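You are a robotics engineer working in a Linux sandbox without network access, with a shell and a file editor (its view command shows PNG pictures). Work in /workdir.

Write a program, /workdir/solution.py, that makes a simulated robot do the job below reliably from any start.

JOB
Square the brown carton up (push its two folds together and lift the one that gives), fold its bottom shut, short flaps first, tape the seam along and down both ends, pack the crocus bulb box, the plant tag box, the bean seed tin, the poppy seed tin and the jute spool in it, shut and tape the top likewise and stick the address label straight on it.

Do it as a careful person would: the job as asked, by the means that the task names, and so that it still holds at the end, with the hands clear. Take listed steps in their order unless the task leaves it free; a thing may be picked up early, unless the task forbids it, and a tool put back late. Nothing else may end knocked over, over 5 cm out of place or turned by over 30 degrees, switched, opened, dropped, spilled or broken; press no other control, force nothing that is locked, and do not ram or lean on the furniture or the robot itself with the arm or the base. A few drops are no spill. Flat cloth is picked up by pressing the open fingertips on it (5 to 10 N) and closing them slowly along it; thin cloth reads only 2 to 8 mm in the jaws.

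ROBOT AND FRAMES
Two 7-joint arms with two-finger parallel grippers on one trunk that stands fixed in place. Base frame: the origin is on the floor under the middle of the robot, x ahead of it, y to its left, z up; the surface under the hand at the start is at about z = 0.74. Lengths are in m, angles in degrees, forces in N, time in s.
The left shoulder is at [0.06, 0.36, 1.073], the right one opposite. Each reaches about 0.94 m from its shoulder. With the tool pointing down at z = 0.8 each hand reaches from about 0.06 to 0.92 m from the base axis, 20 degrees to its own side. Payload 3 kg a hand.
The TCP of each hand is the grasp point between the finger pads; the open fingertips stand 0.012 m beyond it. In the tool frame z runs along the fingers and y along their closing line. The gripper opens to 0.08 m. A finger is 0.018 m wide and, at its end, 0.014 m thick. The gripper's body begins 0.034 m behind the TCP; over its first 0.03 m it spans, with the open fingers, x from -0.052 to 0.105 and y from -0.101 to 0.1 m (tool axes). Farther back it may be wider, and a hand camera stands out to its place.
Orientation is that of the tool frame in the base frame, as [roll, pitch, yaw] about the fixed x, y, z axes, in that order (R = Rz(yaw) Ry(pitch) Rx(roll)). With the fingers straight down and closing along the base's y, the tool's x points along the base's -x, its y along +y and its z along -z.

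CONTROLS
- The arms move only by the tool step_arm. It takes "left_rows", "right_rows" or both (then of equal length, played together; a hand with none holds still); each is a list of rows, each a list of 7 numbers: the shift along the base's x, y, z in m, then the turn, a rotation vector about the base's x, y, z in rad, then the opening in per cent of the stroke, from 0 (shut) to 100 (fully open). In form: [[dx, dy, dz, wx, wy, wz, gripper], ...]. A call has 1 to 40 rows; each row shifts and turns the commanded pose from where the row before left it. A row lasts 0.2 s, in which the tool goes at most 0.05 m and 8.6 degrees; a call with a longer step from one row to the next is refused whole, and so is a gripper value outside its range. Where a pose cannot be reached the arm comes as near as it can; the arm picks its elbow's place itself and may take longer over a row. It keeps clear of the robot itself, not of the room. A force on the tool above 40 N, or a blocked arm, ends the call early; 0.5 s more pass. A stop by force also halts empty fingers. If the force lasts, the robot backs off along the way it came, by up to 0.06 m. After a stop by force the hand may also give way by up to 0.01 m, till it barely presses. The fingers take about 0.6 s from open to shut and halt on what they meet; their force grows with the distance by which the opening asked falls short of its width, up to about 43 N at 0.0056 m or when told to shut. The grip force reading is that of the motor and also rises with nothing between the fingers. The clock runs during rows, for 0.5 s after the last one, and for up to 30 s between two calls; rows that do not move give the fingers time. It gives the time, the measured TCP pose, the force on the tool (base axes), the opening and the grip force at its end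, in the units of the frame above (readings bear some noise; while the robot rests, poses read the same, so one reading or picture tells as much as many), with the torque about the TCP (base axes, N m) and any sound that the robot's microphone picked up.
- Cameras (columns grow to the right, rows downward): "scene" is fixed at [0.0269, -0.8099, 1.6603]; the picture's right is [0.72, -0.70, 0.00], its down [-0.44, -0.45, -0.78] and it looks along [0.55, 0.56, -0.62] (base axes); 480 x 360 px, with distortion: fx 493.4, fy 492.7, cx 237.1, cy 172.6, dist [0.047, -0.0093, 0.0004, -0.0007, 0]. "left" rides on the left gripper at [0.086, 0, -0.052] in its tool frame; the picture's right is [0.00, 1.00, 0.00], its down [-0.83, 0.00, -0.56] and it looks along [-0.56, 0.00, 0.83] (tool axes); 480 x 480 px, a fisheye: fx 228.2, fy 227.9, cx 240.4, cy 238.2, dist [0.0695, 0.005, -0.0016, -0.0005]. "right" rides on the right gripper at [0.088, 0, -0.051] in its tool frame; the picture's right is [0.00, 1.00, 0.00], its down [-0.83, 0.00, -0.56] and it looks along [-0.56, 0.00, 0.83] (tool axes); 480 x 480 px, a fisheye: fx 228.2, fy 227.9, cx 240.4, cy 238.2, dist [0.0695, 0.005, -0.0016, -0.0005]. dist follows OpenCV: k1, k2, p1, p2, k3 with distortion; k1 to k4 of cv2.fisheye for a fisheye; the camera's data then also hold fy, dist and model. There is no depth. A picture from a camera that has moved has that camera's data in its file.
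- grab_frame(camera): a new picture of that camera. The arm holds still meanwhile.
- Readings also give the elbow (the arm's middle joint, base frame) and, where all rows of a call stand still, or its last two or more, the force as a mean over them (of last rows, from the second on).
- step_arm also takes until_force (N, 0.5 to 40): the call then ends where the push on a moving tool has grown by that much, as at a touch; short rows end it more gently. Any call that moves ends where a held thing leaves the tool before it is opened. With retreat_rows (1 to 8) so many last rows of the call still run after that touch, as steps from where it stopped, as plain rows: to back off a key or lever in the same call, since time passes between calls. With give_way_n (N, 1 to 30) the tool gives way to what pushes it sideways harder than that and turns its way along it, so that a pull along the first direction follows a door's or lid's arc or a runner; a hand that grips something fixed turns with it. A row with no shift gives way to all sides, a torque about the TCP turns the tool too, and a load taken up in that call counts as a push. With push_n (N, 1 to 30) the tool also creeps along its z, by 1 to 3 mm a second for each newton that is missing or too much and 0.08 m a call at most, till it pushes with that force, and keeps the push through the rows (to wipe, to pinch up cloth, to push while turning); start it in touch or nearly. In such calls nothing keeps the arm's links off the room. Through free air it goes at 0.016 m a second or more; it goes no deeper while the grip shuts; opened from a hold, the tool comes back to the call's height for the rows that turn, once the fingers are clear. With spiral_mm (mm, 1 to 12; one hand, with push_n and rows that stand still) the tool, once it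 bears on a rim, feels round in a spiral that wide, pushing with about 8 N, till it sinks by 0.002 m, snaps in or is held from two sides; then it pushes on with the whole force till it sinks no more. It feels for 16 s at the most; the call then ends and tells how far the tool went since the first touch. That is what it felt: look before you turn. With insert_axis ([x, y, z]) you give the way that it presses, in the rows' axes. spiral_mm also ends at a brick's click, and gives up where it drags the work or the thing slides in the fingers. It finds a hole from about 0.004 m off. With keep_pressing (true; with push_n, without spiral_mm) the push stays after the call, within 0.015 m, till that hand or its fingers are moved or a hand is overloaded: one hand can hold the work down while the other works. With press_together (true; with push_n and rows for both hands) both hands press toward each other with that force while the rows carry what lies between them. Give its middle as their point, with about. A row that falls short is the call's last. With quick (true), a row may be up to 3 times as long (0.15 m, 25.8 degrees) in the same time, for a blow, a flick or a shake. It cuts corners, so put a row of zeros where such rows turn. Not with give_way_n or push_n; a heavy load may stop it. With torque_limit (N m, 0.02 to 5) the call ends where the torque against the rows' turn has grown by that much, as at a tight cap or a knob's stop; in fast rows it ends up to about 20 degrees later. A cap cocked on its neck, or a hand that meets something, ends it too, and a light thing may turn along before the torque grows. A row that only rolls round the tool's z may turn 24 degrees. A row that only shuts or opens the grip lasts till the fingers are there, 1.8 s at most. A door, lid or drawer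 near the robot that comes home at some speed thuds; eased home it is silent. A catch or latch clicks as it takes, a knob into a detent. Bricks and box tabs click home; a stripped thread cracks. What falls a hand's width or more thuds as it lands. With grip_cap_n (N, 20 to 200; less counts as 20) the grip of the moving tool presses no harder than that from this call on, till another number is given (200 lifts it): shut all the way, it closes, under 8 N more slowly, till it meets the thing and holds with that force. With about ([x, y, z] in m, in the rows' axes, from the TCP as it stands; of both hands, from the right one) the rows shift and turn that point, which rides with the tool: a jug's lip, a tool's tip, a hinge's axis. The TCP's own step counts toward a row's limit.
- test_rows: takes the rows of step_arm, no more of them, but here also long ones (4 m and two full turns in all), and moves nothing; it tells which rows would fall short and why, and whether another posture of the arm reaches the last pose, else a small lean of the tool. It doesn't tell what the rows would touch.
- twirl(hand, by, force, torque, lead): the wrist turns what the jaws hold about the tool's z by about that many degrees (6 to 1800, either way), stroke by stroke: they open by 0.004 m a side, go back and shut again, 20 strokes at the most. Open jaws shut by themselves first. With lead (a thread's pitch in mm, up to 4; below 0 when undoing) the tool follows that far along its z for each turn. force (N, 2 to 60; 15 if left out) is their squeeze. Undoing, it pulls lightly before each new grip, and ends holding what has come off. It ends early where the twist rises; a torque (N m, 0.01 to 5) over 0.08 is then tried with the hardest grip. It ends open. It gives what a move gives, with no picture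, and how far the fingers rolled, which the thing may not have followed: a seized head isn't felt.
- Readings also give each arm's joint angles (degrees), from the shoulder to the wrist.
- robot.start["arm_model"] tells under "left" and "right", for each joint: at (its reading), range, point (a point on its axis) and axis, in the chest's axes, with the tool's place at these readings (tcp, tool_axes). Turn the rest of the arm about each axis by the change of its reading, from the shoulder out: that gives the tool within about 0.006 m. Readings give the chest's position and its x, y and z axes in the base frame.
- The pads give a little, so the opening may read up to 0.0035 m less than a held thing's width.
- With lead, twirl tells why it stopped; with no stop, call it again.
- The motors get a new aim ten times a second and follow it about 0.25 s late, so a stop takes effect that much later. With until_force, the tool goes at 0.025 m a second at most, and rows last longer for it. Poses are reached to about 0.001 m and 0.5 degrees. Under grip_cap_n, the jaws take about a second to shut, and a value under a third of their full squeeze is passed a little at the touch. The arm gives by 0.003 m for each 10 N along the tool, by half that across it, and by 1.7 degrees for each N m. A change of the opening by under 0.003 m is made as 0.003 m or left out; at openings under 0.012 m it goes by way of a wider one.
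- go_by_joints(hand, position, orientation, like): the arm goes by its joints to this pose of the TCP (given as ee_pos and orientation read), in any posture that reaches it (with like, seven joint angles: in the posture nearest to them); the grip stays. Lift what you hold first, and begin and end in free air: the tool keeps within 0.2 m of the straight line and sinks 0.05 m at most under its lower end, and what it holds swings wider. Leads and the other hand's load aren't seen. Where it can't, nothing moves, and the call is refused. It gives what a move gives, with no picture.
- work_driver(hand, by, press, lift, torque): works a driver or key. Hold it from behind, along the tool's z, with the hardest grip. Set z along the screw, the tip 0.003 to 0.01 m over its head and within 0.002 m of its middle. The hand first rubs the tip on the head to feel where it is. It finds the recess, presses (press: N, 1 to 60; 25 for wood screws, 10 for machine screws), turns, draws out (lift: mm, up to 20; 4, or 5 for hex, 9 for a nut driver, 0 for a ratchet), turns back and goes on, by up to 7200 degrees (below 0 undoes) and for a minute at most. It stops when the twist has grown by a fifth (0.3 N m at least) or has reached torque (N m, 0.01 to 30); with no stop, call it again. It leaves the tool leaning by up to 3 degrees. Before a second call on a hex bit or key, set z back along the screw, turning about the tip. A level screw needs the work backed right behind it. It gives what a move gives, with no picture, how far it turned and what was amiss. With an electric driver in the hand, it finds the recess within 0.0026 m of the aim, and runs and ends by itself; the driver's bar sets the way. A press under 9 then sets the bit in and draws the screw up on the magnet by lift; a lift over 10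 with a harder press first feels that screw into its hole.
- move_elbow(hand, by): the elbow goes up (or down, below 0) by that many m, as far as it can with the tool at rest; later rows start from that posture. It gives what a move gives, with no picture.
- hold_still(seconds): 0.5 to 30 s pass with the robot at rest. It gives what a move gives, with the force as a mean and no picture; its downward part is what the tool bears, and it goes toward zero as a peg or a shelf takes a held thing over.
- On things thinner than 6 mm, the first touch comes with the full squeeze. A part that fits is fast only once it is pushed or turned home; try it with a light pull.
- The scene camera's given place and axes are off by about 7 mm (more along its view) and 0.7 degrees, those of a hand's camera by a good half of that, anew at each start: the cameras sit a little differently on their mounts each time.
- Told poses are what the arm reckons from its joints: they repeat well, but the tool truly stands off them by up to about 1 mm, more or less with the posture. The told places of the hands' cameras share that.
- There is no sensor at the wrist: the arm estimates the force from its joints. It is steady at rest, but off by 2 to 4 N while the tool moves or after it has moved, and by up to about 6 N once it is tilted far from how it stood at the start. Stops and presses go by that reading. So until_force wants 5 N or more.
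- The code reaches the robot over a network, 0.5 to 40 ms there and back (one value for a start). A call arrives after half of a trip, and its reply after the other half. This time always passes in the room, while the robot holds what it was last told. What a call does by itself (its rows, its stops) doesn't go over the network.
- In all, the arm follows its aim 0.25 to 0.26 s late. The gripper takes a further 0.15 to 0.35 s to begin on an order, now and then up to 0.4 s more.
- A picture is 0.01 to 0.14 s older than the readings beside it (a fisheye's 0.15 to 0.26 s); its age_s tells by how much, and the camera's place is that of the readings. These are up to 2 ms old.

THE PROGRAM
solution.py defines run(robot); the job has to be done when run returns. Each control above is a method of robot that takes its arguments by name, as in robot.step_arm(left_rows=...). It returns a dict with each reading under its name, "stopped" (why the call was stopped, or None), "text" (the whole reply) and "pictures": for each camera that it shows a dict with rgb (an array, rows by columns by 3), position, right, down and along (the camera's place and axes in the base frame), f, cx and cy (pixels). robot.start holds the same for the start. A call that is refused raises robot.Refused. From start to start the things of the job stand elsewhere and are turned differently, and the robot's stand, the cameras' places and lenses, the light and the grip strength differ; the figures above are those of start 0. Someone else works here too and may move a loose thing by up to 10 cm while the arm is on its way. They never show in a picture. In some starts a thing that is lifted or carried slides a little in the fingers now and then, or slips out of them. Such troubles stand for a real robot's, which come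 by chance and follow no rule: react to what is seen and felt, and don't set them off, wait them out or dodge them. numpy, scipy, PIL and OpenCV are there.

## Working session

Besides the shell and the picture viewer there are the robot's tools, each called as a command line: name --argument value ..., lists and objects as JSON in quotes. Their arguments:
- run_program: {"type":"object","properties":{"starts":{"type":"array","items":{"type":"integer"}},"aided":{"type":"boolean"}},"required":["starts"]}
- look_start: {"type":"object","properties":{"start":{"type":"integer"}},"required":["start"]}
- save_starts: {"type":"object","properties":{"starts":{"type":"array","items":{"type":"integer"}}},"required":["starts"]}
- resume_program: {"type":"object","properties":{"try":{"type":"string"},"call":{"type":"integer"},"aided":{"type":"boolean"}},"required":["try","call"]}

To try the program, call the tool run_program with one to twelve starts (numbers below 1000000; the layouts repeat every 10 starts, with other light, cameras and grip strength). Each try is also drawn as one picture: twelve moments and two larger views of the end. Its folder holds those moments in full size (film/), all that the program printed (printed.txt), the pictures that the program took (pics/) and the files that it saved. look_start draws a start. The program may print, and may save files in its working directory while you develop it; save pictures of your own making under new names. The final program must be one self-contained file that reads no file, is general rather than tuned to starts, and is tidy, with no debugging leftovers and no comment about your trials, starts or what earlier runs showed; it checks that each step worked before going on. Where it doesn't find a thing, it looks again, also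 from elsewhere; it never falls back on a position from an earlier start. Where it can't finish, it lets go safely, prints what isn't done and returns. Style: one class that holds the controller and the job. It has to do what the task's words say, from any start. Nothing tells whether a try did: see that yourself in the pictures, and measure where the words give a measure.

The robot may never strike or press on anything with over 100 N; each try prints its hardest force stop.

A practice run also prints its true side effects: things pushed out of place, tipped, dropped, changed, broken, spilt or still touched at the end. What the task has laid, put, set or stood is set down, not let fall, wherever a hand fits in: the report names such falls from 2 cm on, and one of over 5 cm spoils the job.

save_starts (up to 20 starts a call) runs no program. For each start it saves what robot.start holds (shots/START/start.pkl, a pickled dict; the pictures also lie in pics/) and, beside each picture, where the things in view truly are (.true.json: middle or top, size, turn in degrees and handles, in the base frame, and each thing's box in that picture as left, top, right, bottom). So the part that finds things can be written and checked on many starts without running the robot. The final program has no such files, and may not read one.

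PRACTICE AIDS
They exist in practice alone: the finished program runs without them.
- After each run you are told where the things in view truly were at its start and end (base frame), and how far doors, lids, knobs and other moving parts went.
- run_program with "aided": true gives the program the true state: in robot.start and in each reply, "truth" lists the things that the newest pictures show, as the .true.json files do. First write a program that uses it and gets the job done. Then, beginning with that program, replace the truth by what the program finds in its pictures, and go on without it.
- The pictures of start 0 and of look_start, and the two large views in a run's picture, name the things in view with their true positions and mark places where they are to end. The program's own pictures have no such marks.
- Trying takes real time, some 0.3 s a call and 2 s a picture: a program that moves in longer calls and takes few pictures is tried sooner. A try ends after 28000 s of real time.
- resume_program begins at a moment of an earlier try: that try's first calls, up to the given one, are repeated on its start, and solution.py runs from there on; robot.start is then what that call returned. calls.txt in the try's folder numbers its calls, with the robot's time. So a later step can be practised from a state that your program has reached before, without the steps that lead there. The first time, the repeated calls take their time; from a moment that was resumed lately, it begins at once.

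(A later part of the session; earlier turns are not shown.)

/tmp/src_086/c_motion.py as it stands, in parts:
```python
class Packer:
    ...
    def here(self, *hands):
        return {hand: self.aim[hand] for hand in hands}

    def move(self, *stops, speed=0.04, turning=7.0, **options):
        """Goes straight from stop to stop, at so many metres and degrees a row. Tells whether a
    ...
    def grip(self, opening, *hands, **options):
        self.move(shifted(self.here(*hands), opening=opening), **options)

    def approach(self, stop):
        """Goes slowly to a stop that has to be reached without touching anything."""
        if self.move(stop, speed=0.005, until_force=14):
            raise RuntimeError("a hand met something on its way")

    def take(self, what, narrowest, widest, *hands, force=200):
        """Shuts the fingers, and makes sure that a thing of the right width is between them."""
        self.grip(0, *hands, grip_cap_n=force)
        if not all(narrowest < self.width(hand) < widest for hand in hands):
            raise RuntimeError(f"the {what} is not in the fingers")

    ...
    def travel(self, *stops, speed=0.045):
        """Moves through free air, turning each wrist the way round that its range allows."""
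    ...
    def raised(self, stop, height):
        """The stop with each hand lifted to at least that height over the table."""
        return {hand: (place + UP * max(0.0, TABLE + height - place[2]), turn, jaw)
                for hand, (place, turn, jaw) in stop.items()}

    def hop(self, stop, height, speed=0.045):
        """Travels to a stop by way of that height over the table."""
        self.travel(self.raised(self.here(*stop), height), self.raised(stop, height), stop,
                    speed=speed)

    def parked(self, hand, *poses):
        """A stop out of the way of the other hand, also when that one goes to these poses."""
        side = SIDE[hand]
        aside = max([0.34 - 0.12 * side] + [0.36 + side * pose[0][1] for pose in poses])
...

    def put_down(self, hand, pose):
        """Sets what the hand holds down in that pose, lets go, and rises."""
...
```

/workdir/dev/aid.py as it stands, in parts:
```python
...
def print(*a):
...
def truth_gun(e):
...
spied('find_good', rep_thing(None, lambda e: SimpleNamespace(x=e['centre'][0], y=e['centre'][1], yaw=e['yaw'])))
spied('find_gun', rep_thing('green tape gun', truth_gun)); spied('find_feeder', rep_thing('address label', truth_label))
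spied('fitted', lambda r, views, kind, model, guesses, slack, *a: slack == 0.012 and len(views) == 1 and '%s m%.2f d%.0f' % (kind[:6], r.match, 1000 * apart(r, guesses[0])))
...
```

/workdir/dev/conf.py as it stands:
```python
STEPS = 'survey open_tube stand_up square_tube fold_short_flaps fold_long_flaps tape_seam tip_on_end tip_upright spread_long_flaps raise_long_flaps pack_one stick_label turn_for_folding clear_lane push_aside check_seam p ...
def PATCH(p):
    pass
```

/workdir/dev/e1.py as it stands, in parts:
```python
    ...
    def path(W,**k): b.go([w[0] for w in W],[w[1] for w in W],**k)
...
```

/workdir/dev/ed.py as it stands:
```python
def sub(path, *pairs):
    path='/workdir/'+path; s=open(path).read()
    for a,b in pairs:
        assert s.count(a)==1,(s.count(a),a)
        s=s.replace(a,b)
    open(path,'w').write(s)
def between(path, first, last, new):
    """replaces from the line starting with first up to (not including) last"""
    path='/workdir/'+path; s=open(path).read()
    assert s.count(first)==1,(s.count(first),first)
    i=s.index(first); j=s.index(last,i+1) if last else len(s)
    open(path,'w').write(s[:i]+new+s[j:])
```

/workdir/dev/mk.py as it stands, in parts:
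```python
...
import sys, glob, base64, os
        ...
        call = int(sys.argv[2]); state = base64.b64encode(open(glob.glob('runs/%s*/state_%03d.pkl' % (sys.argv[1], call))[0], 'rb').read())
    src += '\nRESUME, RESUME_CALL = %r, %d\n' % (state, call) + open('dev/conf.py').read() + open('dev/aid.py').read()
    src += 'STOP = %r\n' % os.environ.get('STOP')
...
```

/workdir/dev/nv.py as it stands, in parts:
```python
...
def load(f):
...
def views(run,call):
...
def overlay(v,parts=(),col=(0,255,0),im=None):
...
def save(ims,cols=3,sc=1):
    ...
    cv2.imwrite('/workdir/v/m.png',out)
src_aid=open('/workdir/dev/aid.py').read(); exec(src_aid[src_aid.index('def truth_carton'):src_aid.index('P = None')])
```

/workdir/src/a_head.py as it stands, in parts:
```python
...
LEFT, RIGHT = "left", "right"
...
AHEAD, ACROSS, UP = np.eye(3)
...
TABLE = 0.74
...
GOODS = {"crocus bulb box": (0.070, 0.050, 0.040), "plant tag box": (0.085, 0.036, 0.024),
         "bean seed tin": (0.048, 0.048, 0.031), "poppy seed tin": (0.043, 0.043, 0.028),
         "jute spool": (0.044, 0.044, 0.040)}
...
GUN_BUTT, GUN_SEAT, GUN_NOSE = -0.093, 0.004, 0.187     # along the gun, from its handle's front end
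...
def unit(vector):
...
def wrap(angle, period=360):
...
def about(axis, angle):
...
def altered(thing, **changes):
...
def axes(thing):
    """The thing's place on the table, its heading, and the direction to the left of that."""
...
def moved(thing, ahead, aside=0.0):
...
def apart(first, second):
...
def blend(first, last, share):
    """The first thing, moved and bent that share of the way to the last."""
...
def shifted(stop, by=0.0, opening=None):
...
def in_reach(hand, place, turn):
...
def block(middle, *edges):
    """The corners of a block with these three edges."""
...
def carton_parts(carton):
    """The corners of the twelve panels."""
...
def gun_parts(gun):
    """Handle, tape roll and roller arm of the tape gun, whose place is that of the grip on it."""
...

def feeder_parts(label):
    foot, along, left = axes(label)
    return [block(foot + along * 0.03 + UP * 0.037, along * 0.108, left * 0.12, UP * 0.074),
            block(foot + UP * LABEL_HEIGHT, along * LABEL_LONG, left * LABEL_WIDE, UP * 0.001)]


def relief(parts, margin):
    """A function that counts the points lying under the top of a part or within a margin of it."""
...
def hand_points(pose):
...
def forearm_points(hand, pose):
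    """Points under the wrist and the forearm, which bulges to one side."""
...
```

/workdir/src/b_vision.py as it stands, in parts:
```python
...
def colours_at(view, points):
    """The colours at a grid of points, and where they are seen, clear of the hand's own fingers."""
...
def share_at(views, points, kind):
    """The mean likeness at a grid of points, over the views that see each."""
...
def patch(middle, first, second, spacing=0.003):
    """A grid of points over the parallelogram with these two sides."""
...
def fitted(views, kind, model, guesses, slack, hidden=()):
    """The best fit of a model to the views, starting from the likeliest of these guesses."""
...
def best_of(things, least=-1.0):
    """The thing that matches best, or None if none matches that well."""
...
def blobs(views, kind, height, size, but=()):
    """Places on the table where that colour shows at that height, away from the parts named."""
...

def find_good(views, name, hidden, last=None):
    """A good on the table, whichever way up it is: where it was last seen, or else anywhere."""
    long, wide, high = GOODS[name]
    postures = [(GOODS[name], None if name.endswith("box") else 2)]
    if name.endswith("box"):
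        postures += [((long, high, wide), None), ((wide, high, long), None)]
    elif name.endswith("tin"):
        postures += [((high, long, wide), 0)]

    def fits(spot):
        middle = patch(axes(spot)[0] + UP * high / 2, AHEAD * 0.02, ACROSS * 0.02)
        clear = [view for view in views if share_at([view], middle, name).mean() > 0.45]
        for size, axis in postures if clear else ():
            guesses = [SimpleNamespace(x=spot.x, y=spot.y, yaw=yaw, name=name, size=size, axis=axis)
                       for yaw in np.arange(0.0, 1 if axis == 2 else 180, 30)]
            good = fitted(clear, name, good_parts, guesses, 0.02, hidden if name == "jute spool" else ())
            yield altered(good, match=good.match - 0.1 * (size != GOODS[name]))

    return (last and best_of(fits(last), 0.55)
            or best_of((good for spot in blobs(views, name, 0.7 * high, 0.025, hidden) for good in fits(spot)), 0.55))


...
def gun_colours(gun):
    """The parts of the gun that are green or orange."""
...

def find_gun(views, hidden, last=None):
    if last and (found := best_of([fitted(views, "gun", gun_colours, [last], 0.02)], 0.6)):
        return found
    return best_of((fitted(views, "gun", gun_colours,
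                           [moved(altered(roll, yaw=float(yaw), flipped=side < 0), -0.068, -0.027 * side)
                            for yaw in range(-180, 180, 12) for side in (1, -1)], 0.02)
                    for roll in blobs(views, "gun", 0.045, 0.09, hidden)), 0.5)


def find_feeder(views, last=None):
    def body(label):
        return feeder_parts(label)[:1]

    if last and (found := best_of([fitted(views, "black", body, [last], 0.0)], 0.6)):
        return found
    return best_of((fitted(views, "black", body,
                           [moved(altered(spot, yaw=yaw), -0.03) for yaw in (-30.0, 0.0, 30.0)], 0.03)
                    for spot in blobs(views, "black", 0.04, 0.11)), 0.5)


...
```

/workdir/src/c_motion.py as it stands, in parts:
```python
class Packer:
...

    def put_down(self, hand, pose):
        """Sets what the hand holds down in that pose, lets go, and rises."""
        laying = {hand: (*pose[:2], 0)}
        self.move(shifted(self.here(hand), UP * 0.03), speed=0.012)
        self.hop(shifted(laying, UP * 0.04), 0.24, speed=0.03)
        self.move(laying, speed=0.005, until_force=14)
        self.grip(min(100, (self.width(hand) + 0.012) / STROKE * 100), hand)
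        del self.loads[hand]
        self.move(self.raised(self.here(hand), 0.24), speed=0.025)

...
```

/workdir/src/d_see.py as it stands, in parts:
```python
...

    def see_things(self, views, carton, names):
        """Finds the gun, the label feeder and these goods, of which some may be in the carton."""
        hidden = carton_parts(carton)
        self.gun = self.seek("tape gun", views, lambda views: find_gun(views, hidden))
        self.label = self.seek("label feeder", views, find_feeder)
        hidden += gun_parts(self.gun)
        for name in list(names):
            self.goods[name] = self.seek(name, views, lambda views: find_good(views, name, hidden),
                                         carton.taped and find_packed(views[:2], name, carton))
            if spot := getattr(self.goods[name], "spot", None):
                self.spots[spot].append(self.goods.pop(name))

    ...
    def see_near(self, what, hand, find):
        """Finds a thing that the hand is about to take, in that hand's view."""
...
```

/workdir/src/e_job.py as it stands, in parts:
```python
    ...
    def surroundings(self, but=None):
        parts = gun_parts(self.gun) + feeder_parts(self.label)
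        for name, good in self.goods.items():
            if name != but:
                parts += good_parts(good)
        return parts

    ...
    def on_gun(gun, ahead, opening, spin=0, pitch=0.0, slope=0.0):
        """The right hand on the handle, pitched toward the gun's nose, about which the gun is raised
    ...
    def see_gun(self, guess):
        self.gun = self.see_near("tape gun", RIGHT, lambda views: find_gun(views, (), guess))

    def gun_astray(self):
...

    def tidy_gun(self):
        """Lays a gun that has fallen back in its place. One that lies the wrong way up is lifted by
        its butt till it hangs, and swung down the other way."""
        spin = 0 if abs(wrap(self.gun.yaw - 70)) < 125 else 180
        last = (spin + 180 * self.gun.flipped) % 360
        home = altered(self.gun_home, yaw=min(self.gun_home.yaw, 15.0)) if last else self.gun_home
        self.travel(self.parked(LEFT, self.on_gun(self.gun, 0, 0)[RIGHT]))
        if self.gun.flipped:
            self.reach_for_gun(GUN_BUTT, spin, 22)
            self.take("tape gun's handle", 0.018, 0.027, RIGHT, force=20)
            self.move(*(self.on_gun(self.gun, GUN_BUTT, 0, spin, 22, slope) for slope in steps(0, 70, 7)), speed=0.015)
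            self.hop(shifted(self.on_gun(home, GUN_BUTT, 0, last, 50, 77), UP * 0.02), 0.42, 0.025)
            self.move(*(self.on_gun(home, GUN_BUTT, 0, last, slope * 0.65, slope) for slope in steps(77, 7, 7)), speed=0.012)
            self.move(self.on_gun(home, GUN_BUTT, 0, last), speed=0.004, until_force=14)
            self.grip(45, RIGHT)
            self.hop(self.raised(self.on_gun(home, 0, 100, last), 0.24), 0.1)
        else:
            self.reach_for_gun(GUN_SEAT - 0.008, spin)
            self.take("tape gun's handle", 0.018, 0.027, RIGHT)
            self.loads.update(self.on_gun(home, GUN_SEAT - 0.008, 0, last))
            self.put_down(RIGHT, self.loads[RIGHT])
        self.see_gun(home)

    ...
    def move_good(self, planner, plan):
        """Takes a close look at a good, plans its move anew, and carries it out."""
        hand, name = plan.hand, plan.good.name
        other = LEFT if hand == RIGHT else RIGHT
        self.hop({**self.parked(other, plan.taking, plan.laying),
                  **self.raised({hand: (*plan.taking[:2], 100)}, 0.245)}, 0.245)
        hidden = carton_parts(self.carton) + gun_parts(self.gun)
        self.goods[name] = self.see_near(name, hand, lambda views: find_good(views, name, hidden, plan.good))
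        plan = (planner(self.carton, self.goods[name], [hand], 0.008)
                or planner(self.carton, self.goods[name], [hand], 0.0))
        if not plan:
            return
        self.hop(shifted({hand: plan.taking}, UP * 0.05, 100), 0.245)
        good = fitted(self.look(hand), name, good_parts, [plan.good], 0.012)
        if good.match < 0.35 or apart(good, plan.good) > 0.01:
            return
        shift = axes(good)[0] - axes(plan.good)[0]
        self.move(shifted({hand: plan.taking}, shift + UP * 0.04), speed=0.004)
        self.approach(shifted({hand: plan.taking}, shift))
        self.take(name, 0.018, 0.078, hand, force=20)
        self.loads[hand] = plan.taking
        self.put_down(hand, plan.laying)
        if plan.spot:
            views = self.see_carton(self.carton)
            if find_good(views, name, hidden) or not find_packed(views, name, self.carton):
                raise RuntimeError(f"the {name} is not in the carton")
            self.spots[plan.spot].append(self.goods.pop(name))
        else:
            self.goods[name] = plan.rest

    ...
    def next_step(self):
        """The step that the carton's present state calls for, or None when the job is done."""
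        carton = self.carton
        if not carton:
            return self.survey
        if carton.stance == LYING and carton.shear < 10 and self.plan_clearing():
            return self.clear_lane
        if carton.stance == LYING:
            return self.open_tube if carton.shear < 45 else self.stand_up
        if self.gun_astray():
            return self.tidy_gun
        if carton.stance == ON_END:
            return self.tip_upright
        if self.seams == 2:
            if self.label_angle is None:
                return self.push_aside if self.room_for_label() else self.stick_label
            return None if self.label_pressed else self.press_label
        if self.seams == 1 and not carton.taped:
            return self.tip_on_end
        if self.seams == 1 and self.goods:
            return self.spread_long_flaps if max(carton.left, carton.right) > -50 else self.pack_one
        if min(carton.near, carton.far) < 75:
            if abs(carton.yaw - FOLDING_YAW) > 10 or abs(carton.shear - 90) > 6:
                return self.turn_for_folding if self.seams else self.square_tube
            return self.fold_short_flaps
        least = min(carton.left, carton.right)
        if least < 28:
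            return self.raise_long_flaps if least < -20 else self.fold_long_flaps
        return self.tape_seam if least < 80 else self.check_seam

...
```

```bash
cd /workdir && cat > /tmp/e.py <<'EOF'
import sys; sys.path.insert(0,'/workdir/dev')
from ed import *
between('src/b_vision.py', "def find_gun(views, hidden, last=None):", "def find_feeder", '''def find_gun(views, hidden, last=None):
    """The gun, whichever way up it is: where it was last seen, or else anywhere."""
    def fits(guesses):
        gun = fitted(views, "gun", gun_colours, guesses, 0.02)
        foot, along, left = axes(gun)
        handle = patch(foot - along * 0.06 + UP * 0.04, along * 0.08, left * 0.01)
        if any(share_at([view], handle, "bean seed tin").mean() > 0.5 for view in views):
            yield gun

    def round_about(roll):
        return [moved(altered(roll, yaw=float(yaw), flipped=side < 0), -0.068, -0.027 * side)
                for yaw in range(-180, 180, 12) for side in (1, -1)]

    return (last and best_of(fits([last]), 0.6)
            or best_of((gun for roll in blobs(views, "gun", 0.045, 0.09, hidden)
                        for gun in fits(round_about(roll))), 0.42))


''')
sub('src/a_head.py', ("def feeder_parts(label):", '''def gun_room(gun):
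    """A block that takes in all of the gun, with some room to spare."""
    foot, along, left = axes(gun)
    return [block(foot + along * 0.04 + UP * 0.03, along * 0.36, left * 0.2, UP * 0.06)]


def feeder_parts(label):'''))
f='src/d_see.py' if 'def see_things' in open('/workdir/src/d_see.py').read() else 'src/c_motion.py'
sub(f, ("find_gun(views, hidden))", "find_gun(views, hidden, self.gun))"), ("hidden += gun_parts(self.gun)","hidden += gun_room(self.gun)"))
sub('src/c_motion.py', ("def put_down(self, hand, pose):", "def put_down(self, hand, pose, height=0.24):"), ("self.hop(shifted(laying, UP * 0.04), 0.24, speed=0.03)", "self.hop(shifted(laying, UP * 0.04), height, speed=0.03)"))
sub('src/e_job.py', ("hidden = carton_parts(self.carton) + gun_parts(self.gun)", "hidden = carton_parts(self.carton) + gun_room(self.gun)"),
("        parts = gun_parts(self.gun) + feeder_parts(self.label)\n", '        parts = feeder_parts(self.label) + ([] if but == "tape gun" else gun_parts(self.gun))\n'),
('''    def tidy_gun(self):
''','''    def gun_spin(self):
        return 0 if abs(wrap(self.gun.yaw - 70)) < 125 else 180

    def free_for(self, pose, parts):
        """Whether the right hand gets to that pose at the gun, clear of those parts and all else."""
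        hits = relief(self.surroundings(but="tape gun") + carton_parts(self.carton) + parts, 0.004)
        return (all(in_reach(RIGHT, pose[0] + UP * lift, pose[1]) for lift in (0, 0.2))
                and not hits(hand_points(pose)) and not hits(forearm_points(RIGHT, pose)))

    def gun_hemmed_in(self):
        grips = [(0.0, 0.0)] + [(GUN_BUTT, 22.0)] * self.gun.flipped
        return not all(self.free_for(self.on_gun(self.gun, ahead, 70, self.gun_spin(), pitch)[RIGHT], [])
                       for ahead, pitch in grips)

    def any_gun_grip(self):
        """The most upright way of getting the fingers round the gun's handle."""
        for lean, heading, ahead, spin in itertools.product(
                (0, 12, 24, 36), range(0, 360, 45), (-0.025, -0.06, -0.095), (0, 180)):
            place, turn, _ = self.on_gun(self.gun, ahead, 0, spin)[RIGHT]
            pose = (place, about(about(UP, heading) @ AHEAD, lean) @ turn, 65)
            if self.free_for(pose, gun_parts(self.gun)[1:]):
                return {RIGHT: pose}
        raise RuntimeError("no hand can get at the tape gun")

    def drag_gun(self):
        """Draws a gun that has fallen too far off, or too near something, toward its place."""
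        taking = self.any_gun_grip()
        self.hop({**self.parked(LEFT, taking[RIGHT]), **self.raised(shifted(taking, opening=100), 0.2)}, 0.25)
        self.see_gun(self.gun)
        taking = self.any_gun_grip()
        self.travel(shifted(taking, UP * 0.05))
        self.approach(taking)
        self.take("tape gun's handle", 0.018, 0.036, RIGHT, force=20)
        goal = altered(blend(self.gun, self.gun_home, min(1, 0.1 / apart(self.gun, self.gun_home))), yaw=self.gun.yaw)
        self.move(shifted(self.here(RIGHT), axes(goal)[0] - axes(self.gun)[0] + UP * 0.002), speed=0.008)
        self.grip(65, RIGHT)
        self.move(self.raised(shifted(self.here(RIGHT), opening=65), 0.08), speed=0.015)
        self.travel(self.raised(shifted(self.here(RIGHT), opening=100), 0.22))
        self.see_gun(goal)

    def headroom(self, first, last):
        """The height at which the gun, however it is turned, is clear of all between two places."""
        way = np.linspace(axes(first)[0], axes(last)[0], 8)
        corners = np.vstack(self.surroundings(but="tape gun") + carton_parts(self.carton))
        near = np.linalg.norm((corners[:, None] - way)[..., :2], axis=2).min(1) < GUN_NOSE + 0.04
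        return np.max(corners[near, 2] - TABLE, initial=0.02) + 0.075

    def tidy_gun(self):
'''),
("        spin = 0 if abs(wrap(self.gun.yaw - 70)) < 125 else 180\n        last","        spin = self.gun_spin()\n        last"),
('''            self.put_down(RIGHT, self.loads[RIGHT])
        self.see_gun(home)''','''            self.put_down(RIGHT, self.loads[RIGHT], self.headroom(self.gun, home))
        self.see_gun(home)'''),
("            return self.tidy_gun\n", "            return self.drag_gun if self.gun_hemmed_in() and apart(self.gun, self.gun_home) > 0.03 else self.tidy_gun\n"),
("shifted(self.here(RIGHT), opening=65), 0.08)","self.here(RIGHT), 0.08)"))
sub('dev/conf.py', ("tidy_gun ","tidy_gun drag_gun "))
EOF
python3 /tmp/e.py; python3 dev/mk.py; cat dev/off.py; cat > dev/t_gun.py <<'EOF'
import sys; sys.path.insert(0,'/workdir/dev')
from nv import *
import re,time
from collections import defaultdict
G=defaultdict(list)
for f in sorted(glob.glob('/workdir/runs/%s/see_*.pkl'%sys.argv[1])): G[re.sub(r'_(left|right).pkl','',f)].append(f)
for k,fs in G.items():
    if not re.search(sys.argv[2],k): continue
    V=[load(f) for f in fs]; e=V[-1].fresh.get('green tape gun')
    hid=carton_parts(V[0].carton) if V[0].carton else ()
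    r=find_gun(V,hid)
    t=e and truth_gun(e)
    bad = r and t and (apart(r,t)>0.008 or abs(wrap(r.yaw-t.yaw))>4)
    if bad or not r or r.match<0.7 or not t: print(k[-30:], r and '%.3f %.3f %.0f %s m%.2f'%(r.x,r.y,r.yaw,'F'*r.flipped,r.match), 'truth',t and '%.3f %.3f %.0f t%.0f'%(t.x,t.y,t.yaw,e['tilt']), 'BAD'*bool(bad))
EOF
time python3 dev/t_gun.py '086_start3[1579]' 'look_out' | head -40
```

```text
"""offline harness: from off import *"""
import glob, sys, pickle, json, time
sys.path.insert(0, '/workdir/dev')
exec(''.join(open(f).read() for f in sorted(glob.glob('/workdir/src/*.py'))))
np.set_printoptions(precision=3, suppress=True, linewidth=200)
def blank_packer():
    return Packer(SimpleNamespace(start=pickle.load(open('/workdir/shots/0/start.pkl', 'rb'))))
def from_state(run, call):
    p = blank_packer(); vars(p).update(pickle.load(open(glob.glob('/workdir/runs/%s*/state_%03d.pkl' % (run, call))[0], 'rb'))); return p
s/086_start31/see_161_look_out 0.633 -0.530 49 F m0.62 truth None 
s/086_start31/see_164_look_out 0.631 -0.530 48 F m0.63 truth None 
s/086_start31/see_187_look_out 0.604 -0.525 46 F m0.59 truth None 
s/086_start31/see_190_look_out 0.603 -0.523 45 F m0.61 truth None 
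s/086_start35/see_003_look_out 0.802 -0.503 -15  m0.78 truth None 
s/086_start35/see_335_look_out 0.805 -0.506 -15  m0.71 truth None 
s/086_start35/see_352_look_out None truth None 
s/086_start35/see_368_look_out 0.805 -0.506 -15  m0.72 truth None 
s/086_start35/see_432_look_out 0.805 -0.505 -15  m0.77 truth None 
s/086_start37/see_003_look_out 0.730 -0.529 7  m0.80 truth 0.725 -0.518 7 t0 BAD
s/086_start37/see_261_look_out 0.733 -0.519 8  m0.88 truth None 
s/086_start37/see_264_look_out 0.733 -0.519 8  m0.88 truth None 
s/086_start37/see_267_look_out 0.622 -0.536 -172  m0.94 truth None 
s/086_start37/see_413_look_out 0.837 -0.683 97  m0.82 truth None 
s/086_start37/see_430_look_out 0.837 -0.683 97  m0.82 truth None 
s/086_start37/see_447_look_out 0.837 -0.683 97  m0.82 truth None 
s/086_start37/see_464_look_out 0.837 -0.683 97  m0.80 truth None 
s/086_start37/see_482_look_out 0.838 -0.683 97  m0.82 truth None 
s/086_start37/see_499_look_out 0.838 -0.683 97  m0.82 truth None 
s/086_start39/see_003_look_out 0.775 -0.435 10  m0.58 truth 0.774 -0.430 10 t0 
s/086_start39/see_198_look_out 0.785 -0.429 11  m0.75 truth None 
s/086_start39/see_216_look_out 0.785 -0.430 11  m0.77 truth None 
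real	0m43.005s
user	0m42.290s
sys	0m0.466s
```

```bash
cd /workdir && cat > /tmp/e.py <<'EOF'
import sys; sys.path.insert(0,'/workdir/dev')
from ed import *
sub('src/b_vision.py', ('''        foot, along, left = axes(gun)
        handle = patch(foot - along * 0.06 + UP * 0.04, along * 0.08, left * 0.01)
        if any(share_at([view], handle, "bean seed tin").mean() > 0.5 for view in views):
            yield gun
''','''        _, along, left = axes(gun)
        handle, roll = (part.mean(0) + UP * 0.012 for part in gun_colours(gun))
        if all(any(share_at([view], points, kind).mean() > 0.45 for view in views)
               for points, kind in ((patch(handle, along * 0.08, left * 0.01), "bean seed tin"),
                                    (patch(roll, along * 0.08, left * 0.08), "gun"))):
            yield gun
'''))
EOF
python3 /tmp/e.py; python3 dev/t_gun.py '086_start3[1579]' 'look_out' | cut -c11-90 | grep -E "NONE|None t|BAD|267|F m"; python3 dev/t_gun.py '086_start3[0-9]' 'see_near' | cut -c11-90 | grep -v "None truth None" | head -30
```

```text
t31/see_161_look_out None truth None 
t31/see_164_look_out None truth None 
t31/see_187_look_out None truth None 
t31/see_190_look_out None truth None 
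t35/see_352_look_out None truth None 
t37/see_003_look_out 0.730 -0.529 7  m0.80 truth 0.725 -0.518 7 t0 BAD
t37/see_267_look_out 0.734 -0.521 8  m0.80 truth None 
t30/see_177_see_near None truth 0.709 -0.554 24 t0 
t30/see_193_see_near None truth 0.709 -0.554 24 t0 
t30/see_209_see_near None truth 0.709 -0.554 24 t0 
t30/see_225_see_near None truth 0.709 -0.554 24 t0 
t30/see_241_see_near None truth 0.709 -0.554 24 t0 
t30/see_253_see_near None truth 0.709 -0.554 24 t0 
t30/see_277_see_near None truth 0.709 -0.554 24 t0 
t30/see_387_see_near None truth 0.710 -0.554 24 t0 
t31/see_167_see_near None truth 0.626 -0.530 49 t176 
t31/see_193_see_near None truth 0.602 -0.527 46 t176 
t31/see_241_see_near None truth 0.723 -0.508 6 t0 
t31/see_257_see_near None truth 0.723 -0.508 6 t0 
t31/see_273_see_near None truth 0.723 -0.508 6 t0 
t31/see_305_see_near None truth 0.723 -0.508 6 t0 
t31/see_368_see_near 0.724 -0.507 7  m0.92 truth None 
t31/see_422_see_near None truth 0.706 -0.504 5 t0 
t32/see_409_see_near None truth 0.710 -0.536 21 t0 
t32/see_444_see_near None truth 0.710 -0.536 21 t0 
t32/see_460_see_near None truth 0.710 -0.536 21 t0 
t32/see_495_see_near None truth 0.710 -0.536 21 t0 
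t32/see_531_see_near None truth 0.710 -0.536 21 t0 
t32/see_547_see_near None truth 0.710 -0.536 21 t0 
t32/see_563_see_near None truth 0.710 -0.536 21 t0 
t32/see_567_see_near None truth 0.710 -0.536 21 t0 
t33/see_248_see_near None truth 0.712 -0.534 8 t0 
t33/see_350_see_near None truth 0.713 -0.487 -1 t0 
t33/see_366_see_near None truth 0.713 -0.487 -1 t0 
t33/see_382_see_near None truth 0.713 -0.487 -1 t0 
t33/see_398_see_near None truth 0.713 -0.487 -1 t0 
t33/see_421_see_near None truth 0.713 -0.487 -1 t0 
```

```bash
cd /workdir && python3 - <<'EOF'
import sys; sys.path.insert(0,'dev')
from nv import *
ims=[]
for r,c,fl in (('086_start31',167,1),('086_start31',193,1),('086_start33',248,0),('086_start33',250,0),('086_start37',391,0),('086_start35',352,0)):
    v=views(r,c)[-1]; e=v.fresh.get('green tape gun')
    g=altered(truth_gun(e),flipped=bool(fl)) if e else SimpleNamespace(x=.805,y=-.506,yaw=-15.,flipped=False)
    _, along, left = axes(g); handle, roll = (part.mean(0) + UP * 0.012 for part in gun_colours(g))
    print(r,c,share_at([v],patch(handle, along * 0.08, left * 0.01), "bean seed tin").mean(), share_at([v],patch(roll, along * 0.08, left * 0.08), "gun").mean(), colours_at(v,patch(handle, along * 0.08, left * 0.01))[1].mean())
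    ims.append(overlay(v,gun_colours(g)))
save(ims,3,0.9)
EOF
```

```text
086_start31 167 1.0 0.2470607595869853 1.0
086_start31 193 1.0 0.26549306646350546 1.0
086_start33 248 1.0 0.8389911535481105 1.0
086_start33 250 1.0 0.6511180335513259 1.0
086_start37 391 1.0 0.9512632109167777 1.0
086_start35 352 1.0 0.6158836850247879 1.0
```

View /workdir/v/m.png

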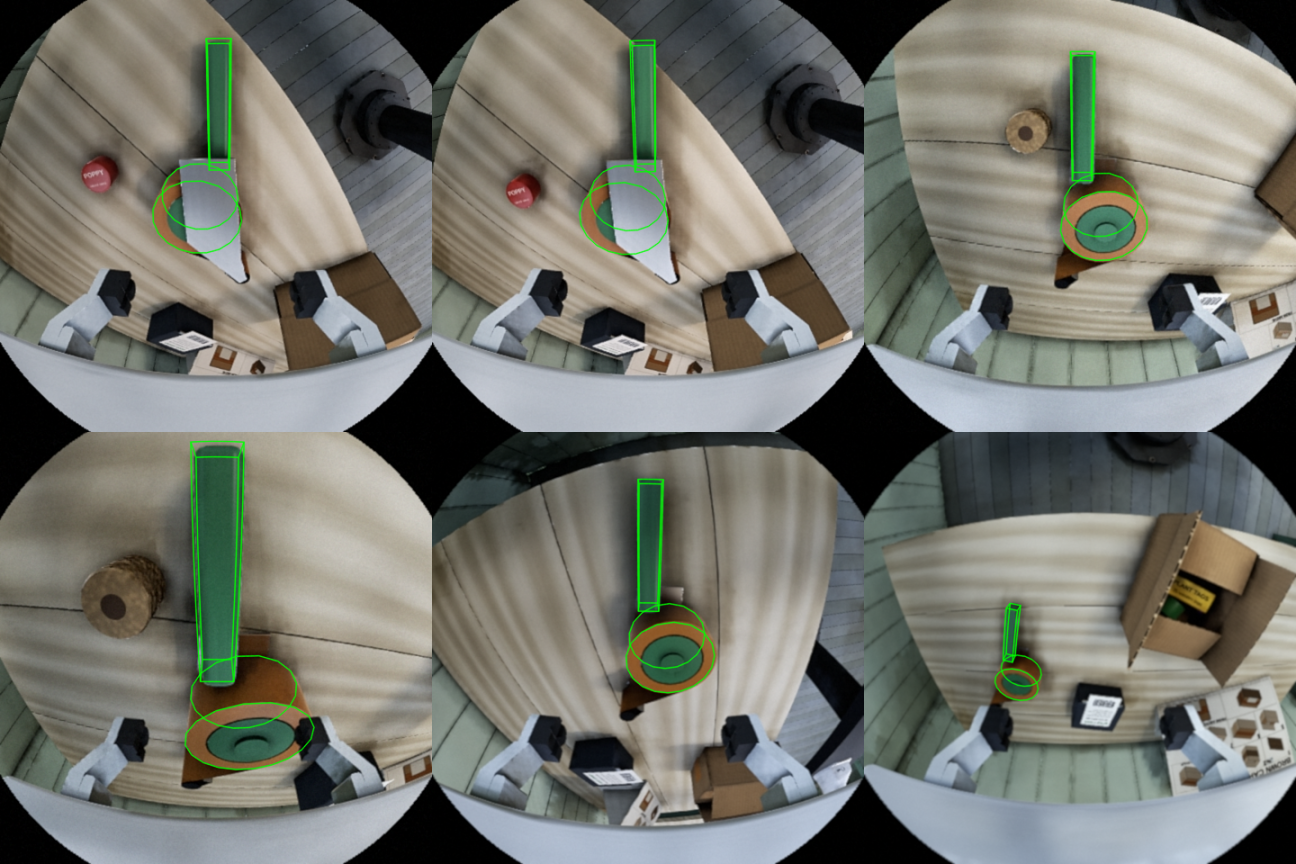

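```bash
cd /workdir && cat > /tmp/e.py <<'EOF'
import sys; sys.path.insert(0,'/workdir/dev')
from ed import *
sub('src/b_vision.py', ('''        if all(any(share_at([view], points, kind).mean() > 0.45 for view in views)
               for points, kind in ((patch(handle, along * 0.08, left * 0.01), "bean seed tin"),
                                    (patch(roll, along * 0.08, left * 0.08), "gun"))):
''','''        if all(any(share_at([view], points, "gun").mean() > least for view in views)
               for points, least in ((patch(handle, along * 0.08, left * 0.01), 0.6),
                                     (patch(roll, along * 0.08, left * 0.08), 0.12 if gun.flipped else 0.4))):
'''),
("def find_good(views, name, hidden, last=None):", "def find_good(views, name, carton, gun, last=None):"),
('''    long, wide, high = GOODS[name]
''','''    long, wide, high = GOODS[name]
    hidden = carton_parts(carton) + grown(gun_parts(gun))
    same_colour = {"jute spool": hidden, "bean seed tin": hidden[-3:]}.get(name, ())
'''),
('0.02, hidden if name == "jute spool" else ())', '0.02, same_colour)'))
between('src/a_head.py', "def gun_room(gun):", "def feeder_parts", '''def grown(parts):
    """The parts, each a centimetre larger all round."""
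    return [part + 0.014 * np.array([unit(corner - part.mean(0)) for corner in part]) for part in parts]


''')
f='src/d_see.py' if 'def see_things' in open('/workdir/src/d_see.py').read() else 'src/c_motion.py'
sub(f, ("        hidden = carton_parts(carton)\n",""), ("find_gun(views, hidden, self.gun))", "find_gun(views, carton_parts(carton), self.gun))"), ("        hidden += gun_room(self.gun)\n",""),
 ("find_good(views, name, hidden),", "find_good(views, name, carton, self.gun),"))
sub('src/e_job.py', ("        hidden = carton_parts(self.carton) + gun_room(self.gun)\n",""),
 ("self.see_near(name, hand, lambda views: find_good(views, name, hidden, plan.good))", "self.see_near(\n            name, hand, lambda views: find_good(views, name, self.carton, self.gun, plan.good))"),
 ("if find_good(views, name, hidden) or", "if find_good(views, name, self.carton, self.gun) or"))
EOF
python3 /tmp/e.py; python3 - <<'EOF'
import sys; sys.path.insert(0,'/workdir/dev')
from nv import *
for r,c in (('086_start33',248),('086_start35',352),('086_start31',167),('086_start31',161),('086_start37',267)):
    V=views(r,c); print(r,c,find_gun(V,carton_parts(V[0].carton)))
    for roll in blobs(V,"gun",0.045,0.09,carton_parts(V[0].carton)):
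        g=fitted(V,"gun",gun_colours,[moved(altered(roll, yaw=float(yaw), flipped=side < 0), -0.068, -0.027 * side) for yaw in range(-180, 180, 12) for side in (1, -1)],0.02)
        print('   blob %.3f %.3f -> %.3f %.3f %.0f %s %.2f'%(roll.x,roll.y,g.x,g.y,g.yaw,g.flipped,g.match))
EOF
cat dev/t_goods.py
```

```text
086_start33 248 None
   blob 0.794 -0.501 -> 0.814 -0.432 -141 False 0.60
   blob 0.683 -0.533 -> 0.841 -0.532 -188 True 0.53
086_start35 352 None
   blob 0.865 -0.485 -> 0.939 -0.535 170 True 0.69
   blob 1.000 0.185 -> 0.974 0.324 -100 False 0.15
   blob 0.750 -0.465 -> 0.925 -0.552 -207 True 0.69
   blob 0.663 -0.270 -> 0.719 -0.069 -108 True 0.16
   blob 0.687 -0.082 -> 0.709 -0.197 84 False 0.16
   blob 0.500 0.396 -> 0.427 0.579 -81 False 0.00
   blob 0.750 -0.182 -> 0.665 -0.095 -19 True 0.18
   blob 1.000 -0.002 -> 1.013 -0.086 70 False 0.25
086_start31 167 None
   blob 0.710 -0.509 -> 0.949 -0.520 -204 True 0.00
   blob 0.587 -0.577 -> 0.675 -0.565 -131 True 0.23
086_start31 161 None
   blob 0.571 -0.218 -> 0.640 -0.245 -189 True 0.12
   blob 0.683 -0.254 -> 0.638 -0.239 -28 False 0.10
   blob 0.679 -0.006 -> 0.716 -0.038 176 False 0.10
   blob 0.802 -0.290 -> 1.033 -0.261 186 False 0.00
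   blob 0.567 0.025 -> 0.713 -0.036 178 False 0.10
   blob 0.790 -0.038 -> 0.907 -0.079 -17 True 0.21
   blob 0.587 -0.565 -> 0.553 -0.685 67 True 0.16
   blob 0.671 -0.433 -> 0.633 -0.530 49 True 0.62
   blob 0.552 0.301 -> 0.513 0.387 -75 False 0.30
   blob 0.500 0.404 -> 0.425 0.562 -81 False 0.00
086_start37 267 namespace(x=np.float64(0.733745852630104), y=np.float64(-0.5206659655250615), yaw=np.float64(7.752561670540018), flipped=False, cover=np.float32(2747.7634), match=np.float64(0.7967479674796748))
   blob 0.810 -0.477 -> 0.734 -0.521 8 False 0.80
   blob 0.742 -0.186 -> 0.625 -0.199 -14 False 0.25
   blob 0.690 -0.525 -> 0.622 -0.536 -172 False 0.94
   blob 0.925 0.061 -> 1.040 0.037 158 False 0.17
"""find_good on all saved groups of views"""
import sys; sys.path.insert(0,'/workdir/dev')
from nv import *
from collections import defaultdict
stat=defaultdict(list)
for d in sorted(glob.glob('/workdir/runs/'+sys.argv[1])):
    run=os.path.basename(d); calls=defaultdict(list)
    for f in glob.glob(d+'/see_*.pkl'): calls[int(os.path.basename(f).split('_')[1])].append(f)
    order=sorted(calls); log=open(d+'/log.txt').read(); groups=[]
    for a,b in zip(order,order[1:]):
        if 'see_carton' in calls[a][0] and 'look_out' in calls[b][0]: groups.append(('far',[a,b],None))
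    groups.append(('far',order[:2],None))
    for m in re.finditer(r'GOOD (.*?) (?:left|right) .*\n(?:  \d.*\n)+SEE (\d+) ',log): groups.append(('near',[int(m[2])],m[1]))
    m1=load(calls[order[4]][0]); mounts={}
    for c in order[3:9]:
        for f in calls[c]: q=pickle.load(open(f,'rb')); mounts[q['hand']]=q['mount']
    for kind,cs,name in groups:
        vs=[v for c in cs for v in views(run,c)]; carton=vs[-1].carton; F={}
        for v in vs: F.update(v.fresh)
        if carton is None:
            vs=[mounted(v,mounts[v.hand]) for v in vs]; carton=find_blank(vs)
        hidden=carton_parts(carton); e=F.get('green tape gun')
        if e: hidden+=gun_parts(altered(truth_gun(e),flipped=e['tilt']>90))
        for n in ([name] if name else GOODS):
            e=F.get(n)
            if not e or (carton.taped and np.all(abs((np.array(e['centre'])-axes(carton)[0])@np.array(axes(carton)[1:]).T)<(0.11,0.075))): continue
            t0=time.time(); last=SimpleNamespace(x=e['centre'][0]+0.003,y=e['centre'][1]-0.003,yaw=0.) if name else None
            g=find_good(vs,n,hidden,last)
            err=g and np.hypot(g.x-e['centre'][0],g.y-e['centre'][1]); odd=g and (g.size!=GOODS[n])!=(45<e['tilt']<135) and n!='jute spool'
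            bad=not g or err>0.008 or odd
            stat[kind].append((bad,g.match if g else 0,time.time()-t0))
            if bad: print(run,kind,cs,n[:6],'tilt',e['tilt'],np.round(e['centre'],2),g and 'err %.0f m%.2f %s'%(err*1000,g.match,'ODD'*odd))
for k,v in stat.items(): v=np.array(v,float); print(k,len(v),'bad',v[:,0].sum(),'match pct',np.percentile(v[:,1],[2,10,50]),'time %.1f'%v[:,2].mean())
```

```bash
cd /workdir && cat > /tmp/e.py <<'EOF'
import sys; sys.path.insert(0,'/workdir/dev')
from ed import *
between('src/b_vision.py', "def find_gun(views, hidden, last=None):", "def find_feeder", '''def green_bars(views):
    """Places and headings at which something like the gun's handle shows, the likeliest first."""
    points = patch(np.array([0.72, -0.25, TABLE + 0.035]), AHEAD * 0.6, ACROSS * 1.2, 0.004)
    green, grid = np.float32(share_at(views, points, "bean seed tin")), np.mgrid[-17:18, -17:18] * 0.004
    scores = []
    for yaw in range(0, 180, 6):
        along, across = abs(np.tensordot(about(UP, -yaw)[:2, :2], grid, 1))
        bar = (along < 0.06) * np.select([across < 0.011, across < 0.033], [1, -0.5])
        scores.append(cv2.filter2D(green, -1, bar / np.sum(bar > 0)))
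    score, yaws = np.max(scores, 0), np.argmax(scores, 0) * 6.0
    while score.max() > 0.2:
        best = np.unravel_index(score.argmax(), score.shape)
        yield SimpleNamespace(x=points[best][0], y=points[best][1], yaw=yaws[best])
        score[np.linalg.norm(points - points[best], axis=2) < 0.08] = 0


def find_gun(views, last=None):
    """The gun, whichever way up it is: where it was last seen, or else anywhere."""
    def fits(guesses):
        for gun in (fitted(views, "gun", gun_colours, [guess], 0.02) for guess in guesses):
            _, along, left = axes(gun)
            handle, roll = (part.mean(0) + UP * 0.012 for part in gun_colours(gun))
            if all(any(share_at([view], points, "gun").mean() > least for view in views)
                   for points, least in ((patch(handle, along * 0.08, left * 0.01), 0.6),
                                         (patch(roll, along * 0.08, left * 0.08), 0.12 if gun.flipped else 0.4))):
                yield gun

    return (last and best_of(fits([last]), 0.6) or best_of(fits(
        moved(altered(bar, yaw=bar.yaw - half, flipped=flipped), 0.056)
        for bar in itertools.islice(green_bars(views), 3) for half in (0, 180) for flipped in (False, True)), 0.42))


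''')
f='src/d_see.py' if 'def see_things' in open('/workdir/src/d_see.py').read() else 'src/c_motion.py'
sub(f, ("find_gun(views, carton_parts(carton), self.gun))", "find_gun(views, self.gun))"))
sub('src/e_job.py', ("find_gun(views, (), guess)", "find_gun(views, guess)"))
sub('dev/t_gun.py', ("find_gun(V,hid)","find_gun(V)"),("if bad or not r or r.match<0.7 or not t:","if bad or (not r and 'left' not in fs[-1][-9:]) or r and r.match<0.7:"))
sub('dev/t_goods.py', ("        hidden=carton_parts(carton); e=F.get('green tape gun')\n        if e: hidden+=gun_parts(altered(truth_gun(e),flipped=e['tilt']>90))\n","        e=F.get('green tape gun'); gun=altered(truth_gun(e),flipped=e['tilt']>90) if e else find_gun(vs) or SimpleNamespace(x=0.,y=0.,yaw=0.,flipped=False)\n"),("find_good(vs,n,hidden,last)","find_good(vs,n,carton,gun,last)"))
EOF
python3 /tmp/e.py; (time python3 dev/t_gun.py '086_start3[0-9]' 'look_out' | cut -c11-90 | head -30) 2>&1 | grep -v "^$\|user\|sys" & python3 dev/t_gun.py '086_start3[0-9]' 'see_near' | cut -c11-90 > /tmp/o2; wait; echo; head -40 /tmp/o2
```

```text
t31/see_161_look_out 0.634 -0.529 49 F m0.60 truth None 
t31/see_164_look_out 0.631 -0.530 48 F m0.64 truth None 
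t31/see_187_look_out 0.604 -0.525 46 F m0.60 truth None 
t31/see_190_look_out 0.602 -0.523 45 F m0.59 truth None 
t32/see_442_look_out None truth None 
t32/see_493_look_out None truth None 
t32/see_529_look_out None truth None 
t33/see_003_look_out 0.712 -0.485 -0  m0.76 truth 0.702 -0.488 -1 t0 BAD
t34/see_003_look_out 0.722 -0.578 13  m0.80 truth 0.721 -0.569 13 t0 BAD
t37/see_003_look_out 0.730 -0.529 8  m0.82 truth 0.725 -0.518 7 t0 BAD
t37/see_388_look_out 0.813 -0.511 -97 F m0.96 truth 0.787 -0.645 79 t0 BAD
t39/see_003_look_out 0.775 -0.435 10  m0.57 truth 0.774 -0.430 10 t0 
real	0m50.333s

t30/see_387_see_near None truth 0.710 -0.554 24 t0 
t31/see_011_see_near None truth None 
t31/see_167_see_near 0.627 -0.529 49 F m0.66 truth 0.626 -0.530 49 t176 
t31/see_193_see_near 0.602 -0.525 46 F m0.70 truth 0.602 -0.527 46 t176 
t31/see_422_see_near None truth 0.706 -0.504 5 t0 
t32/see_011_see_near None truth None 
t32/see_547_see_near 0.733 -0.358 102  m0.57 truth 0.710 -0.536 21 t0 BAD
t33/see_011_see_near None truth None 
t33/see_034_see_near None truth None 
t33/see_594_see_near None truth 0.708 -0.486 0 t0 
t34/see_023_see_near None truth None 
t34/see_314_see_near 0.878 0.401 158 F m0.62 truth 0.722 -0.567 14 t0 BAD
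t34/see_424_see_near None truth 0.724 -0.567 14 t0 
t35/see_011_see_near None truth None 
t35/see_210_see_near None truth 0.801 -0.507 -15 t0 
t35/see_270_see_near None truth None 
t36/see_011_see_near None truth None 
t36/see_023_see_near None truth None 
t36/see_373_see_near None truth 0.698 -0.629 -7 t0 
t37/see_011_see_near None truth 0.725 -0.518 7 t0 
t38/see_293_see_near None truth None 
t38/see_470_see_near None truth 0.809 -0.503 -8 t0 
t39/see_458_see_near None truth 0.780 -0.429 11 t0 
```

```bash
cd /workdir && cat > /tmp/e.py <<'EOF'
import sys; sys.path.insert(0,'/workdir/dev')
from ed import *
sub('src/b_vision.py', ('''            if all(any(share_at([view], points, "gun").mean() > least for view in views)
                   for points, least in ((patch(handle, along * 0.08, left * 0.01), 0.6),
                                         (patch(roll, along * 0.08, left * 0.08), 0.12 if gun.flipped else 0.4))):
                yield gun
''','''            handle, roll = (max(share_at([view], points, kind).mean() for view in views)
                            for points, kind in ((patch(handle, along * 0.1, left * 0.01), "bean seed tin"),
                                                 (patch(roll, along * 0.08, left * 0.08), "gun")))
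            if handle > 0.6 and (0.12 < roll < 0.55 if gun.flipped else roll > 0.4):
                yield gun
'''),('''    """The gun, whichever way up it is: where it was last seen, or else anywhere."""''','''    """The gun, where it was last seen or else anywhere. When it lies the wrong way up, a steel
    plate covers most of its roll."""'''))
EOF
python3 /tmp/e.py; python3 - <<'EOF'
import sys; sys.path.insert(0,'/workdir/dev')
from nv import *
ims=[]
for r,c in (('086_start32',442),('086_start37',388),('086_start32',547),('086_start34',314),('086_start32',493),('086_start32',529)):
    V=views(r,c); g=find_gun(V); print(r,c,g and (round(g.x,3),round(g.y,3),round(g.yaw),g.flipped,round(g.match,2)),[(round(b.x,2),round(b.y,2),b.yaw) for b in green_bars(V)])
    ims.append(overlay(V[-1],gun_colours(g) if g else ()))
save(ims,3,0.7)
EOF
```

```text
086_start32 442 None [(np.float64(0.73), np.float64(-0.52), np.float64(168.0)), (np.float64(0.65), np.float64(0.06), np.float64(102.0)), (np.float64(0.81), np.float64(-0.5), np.float64(156.0))]
086_start37 388 (np.float64(0.792), np.float64(-0.647), 79, False, np.float64(0.94)) [(np.float64(0.78), np.float64(-0.72), np.float64(84.0)), (np.float64(0.77), np.float64(-0.64), np.float64(96.0)), (np.float64(0.79), np.float64(-0.8), np.float64(108.0))]
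086_start32 547 None [(np.float64(0.76), np.float64(-0.54), np.float64(96.0)), (np.float64(0.65), np.float64(0.11), np.float64(84.0))]
086_start34 314 (np.float64(0.878), np.float64(0.401), 158, True, np.float64(0.62)) [(np.float64(0.79), np.float64(-0.52), np.float64(6.0)), (np.float64(0.87), np.float64(0.35), np.float64(174.0)), (np.float64(0.95), np.float64(0.33), np.float64(84.0)), (np.float64(0.55), np.float64(-0.1), np.float64(0.0)), (np.float64(0.79), np.float64(0.32), np.float64(42.0))]
086_start32 493 None [(np.float64(0.73), np.float64(-0.52), np.float64(168.0)), (np.float64(0.65), np.float64(0.08), np.float64(96.0))]
086_start32 529 None [(np.float64(0.69), np.float64(-0.48), np.float64(102.0)), (np.float64(0.65), np.float64(0.08), np.float64(102.0)), (np.float64(0.81), np.float64(-0.51), np.float64(156.0))]
```

View /workdir/v/m.png

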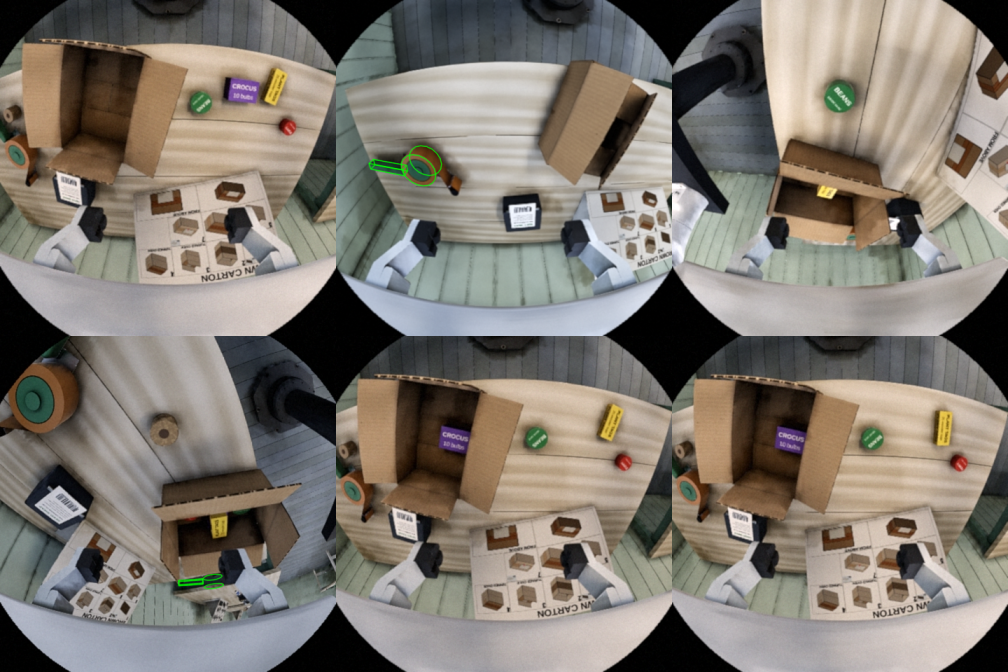

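```bash
cd /workdir && sed -i 's|patch(np.array(\[0.72, -0.25, TABLE + 0.035\]), AHEAD \* 0.6, ACROSS \* 1.2, 0.004)|patch(np.array([0.72, -0.36, TABLE + 0.035]), AHEAD * 0.6, ACROSS * 0.9, 0.004)|' src/b_vision.py && timeout 550 python3 dev/t_goods.py '086_start3[2358]' 2>&1 | tail -12; python3 dev/mk.py
```

```text
086_start33 far [160, 163] poppy  tilt 0 [0.78 0.3  0.75] err 5 m0.76 ODD
far 63 bad 1.0 match pct [0.65  0.754 0.87 ] time 0.7
near 35 bad 0.0 match pct [0.873 0.902 1.   ] time 0.1
```

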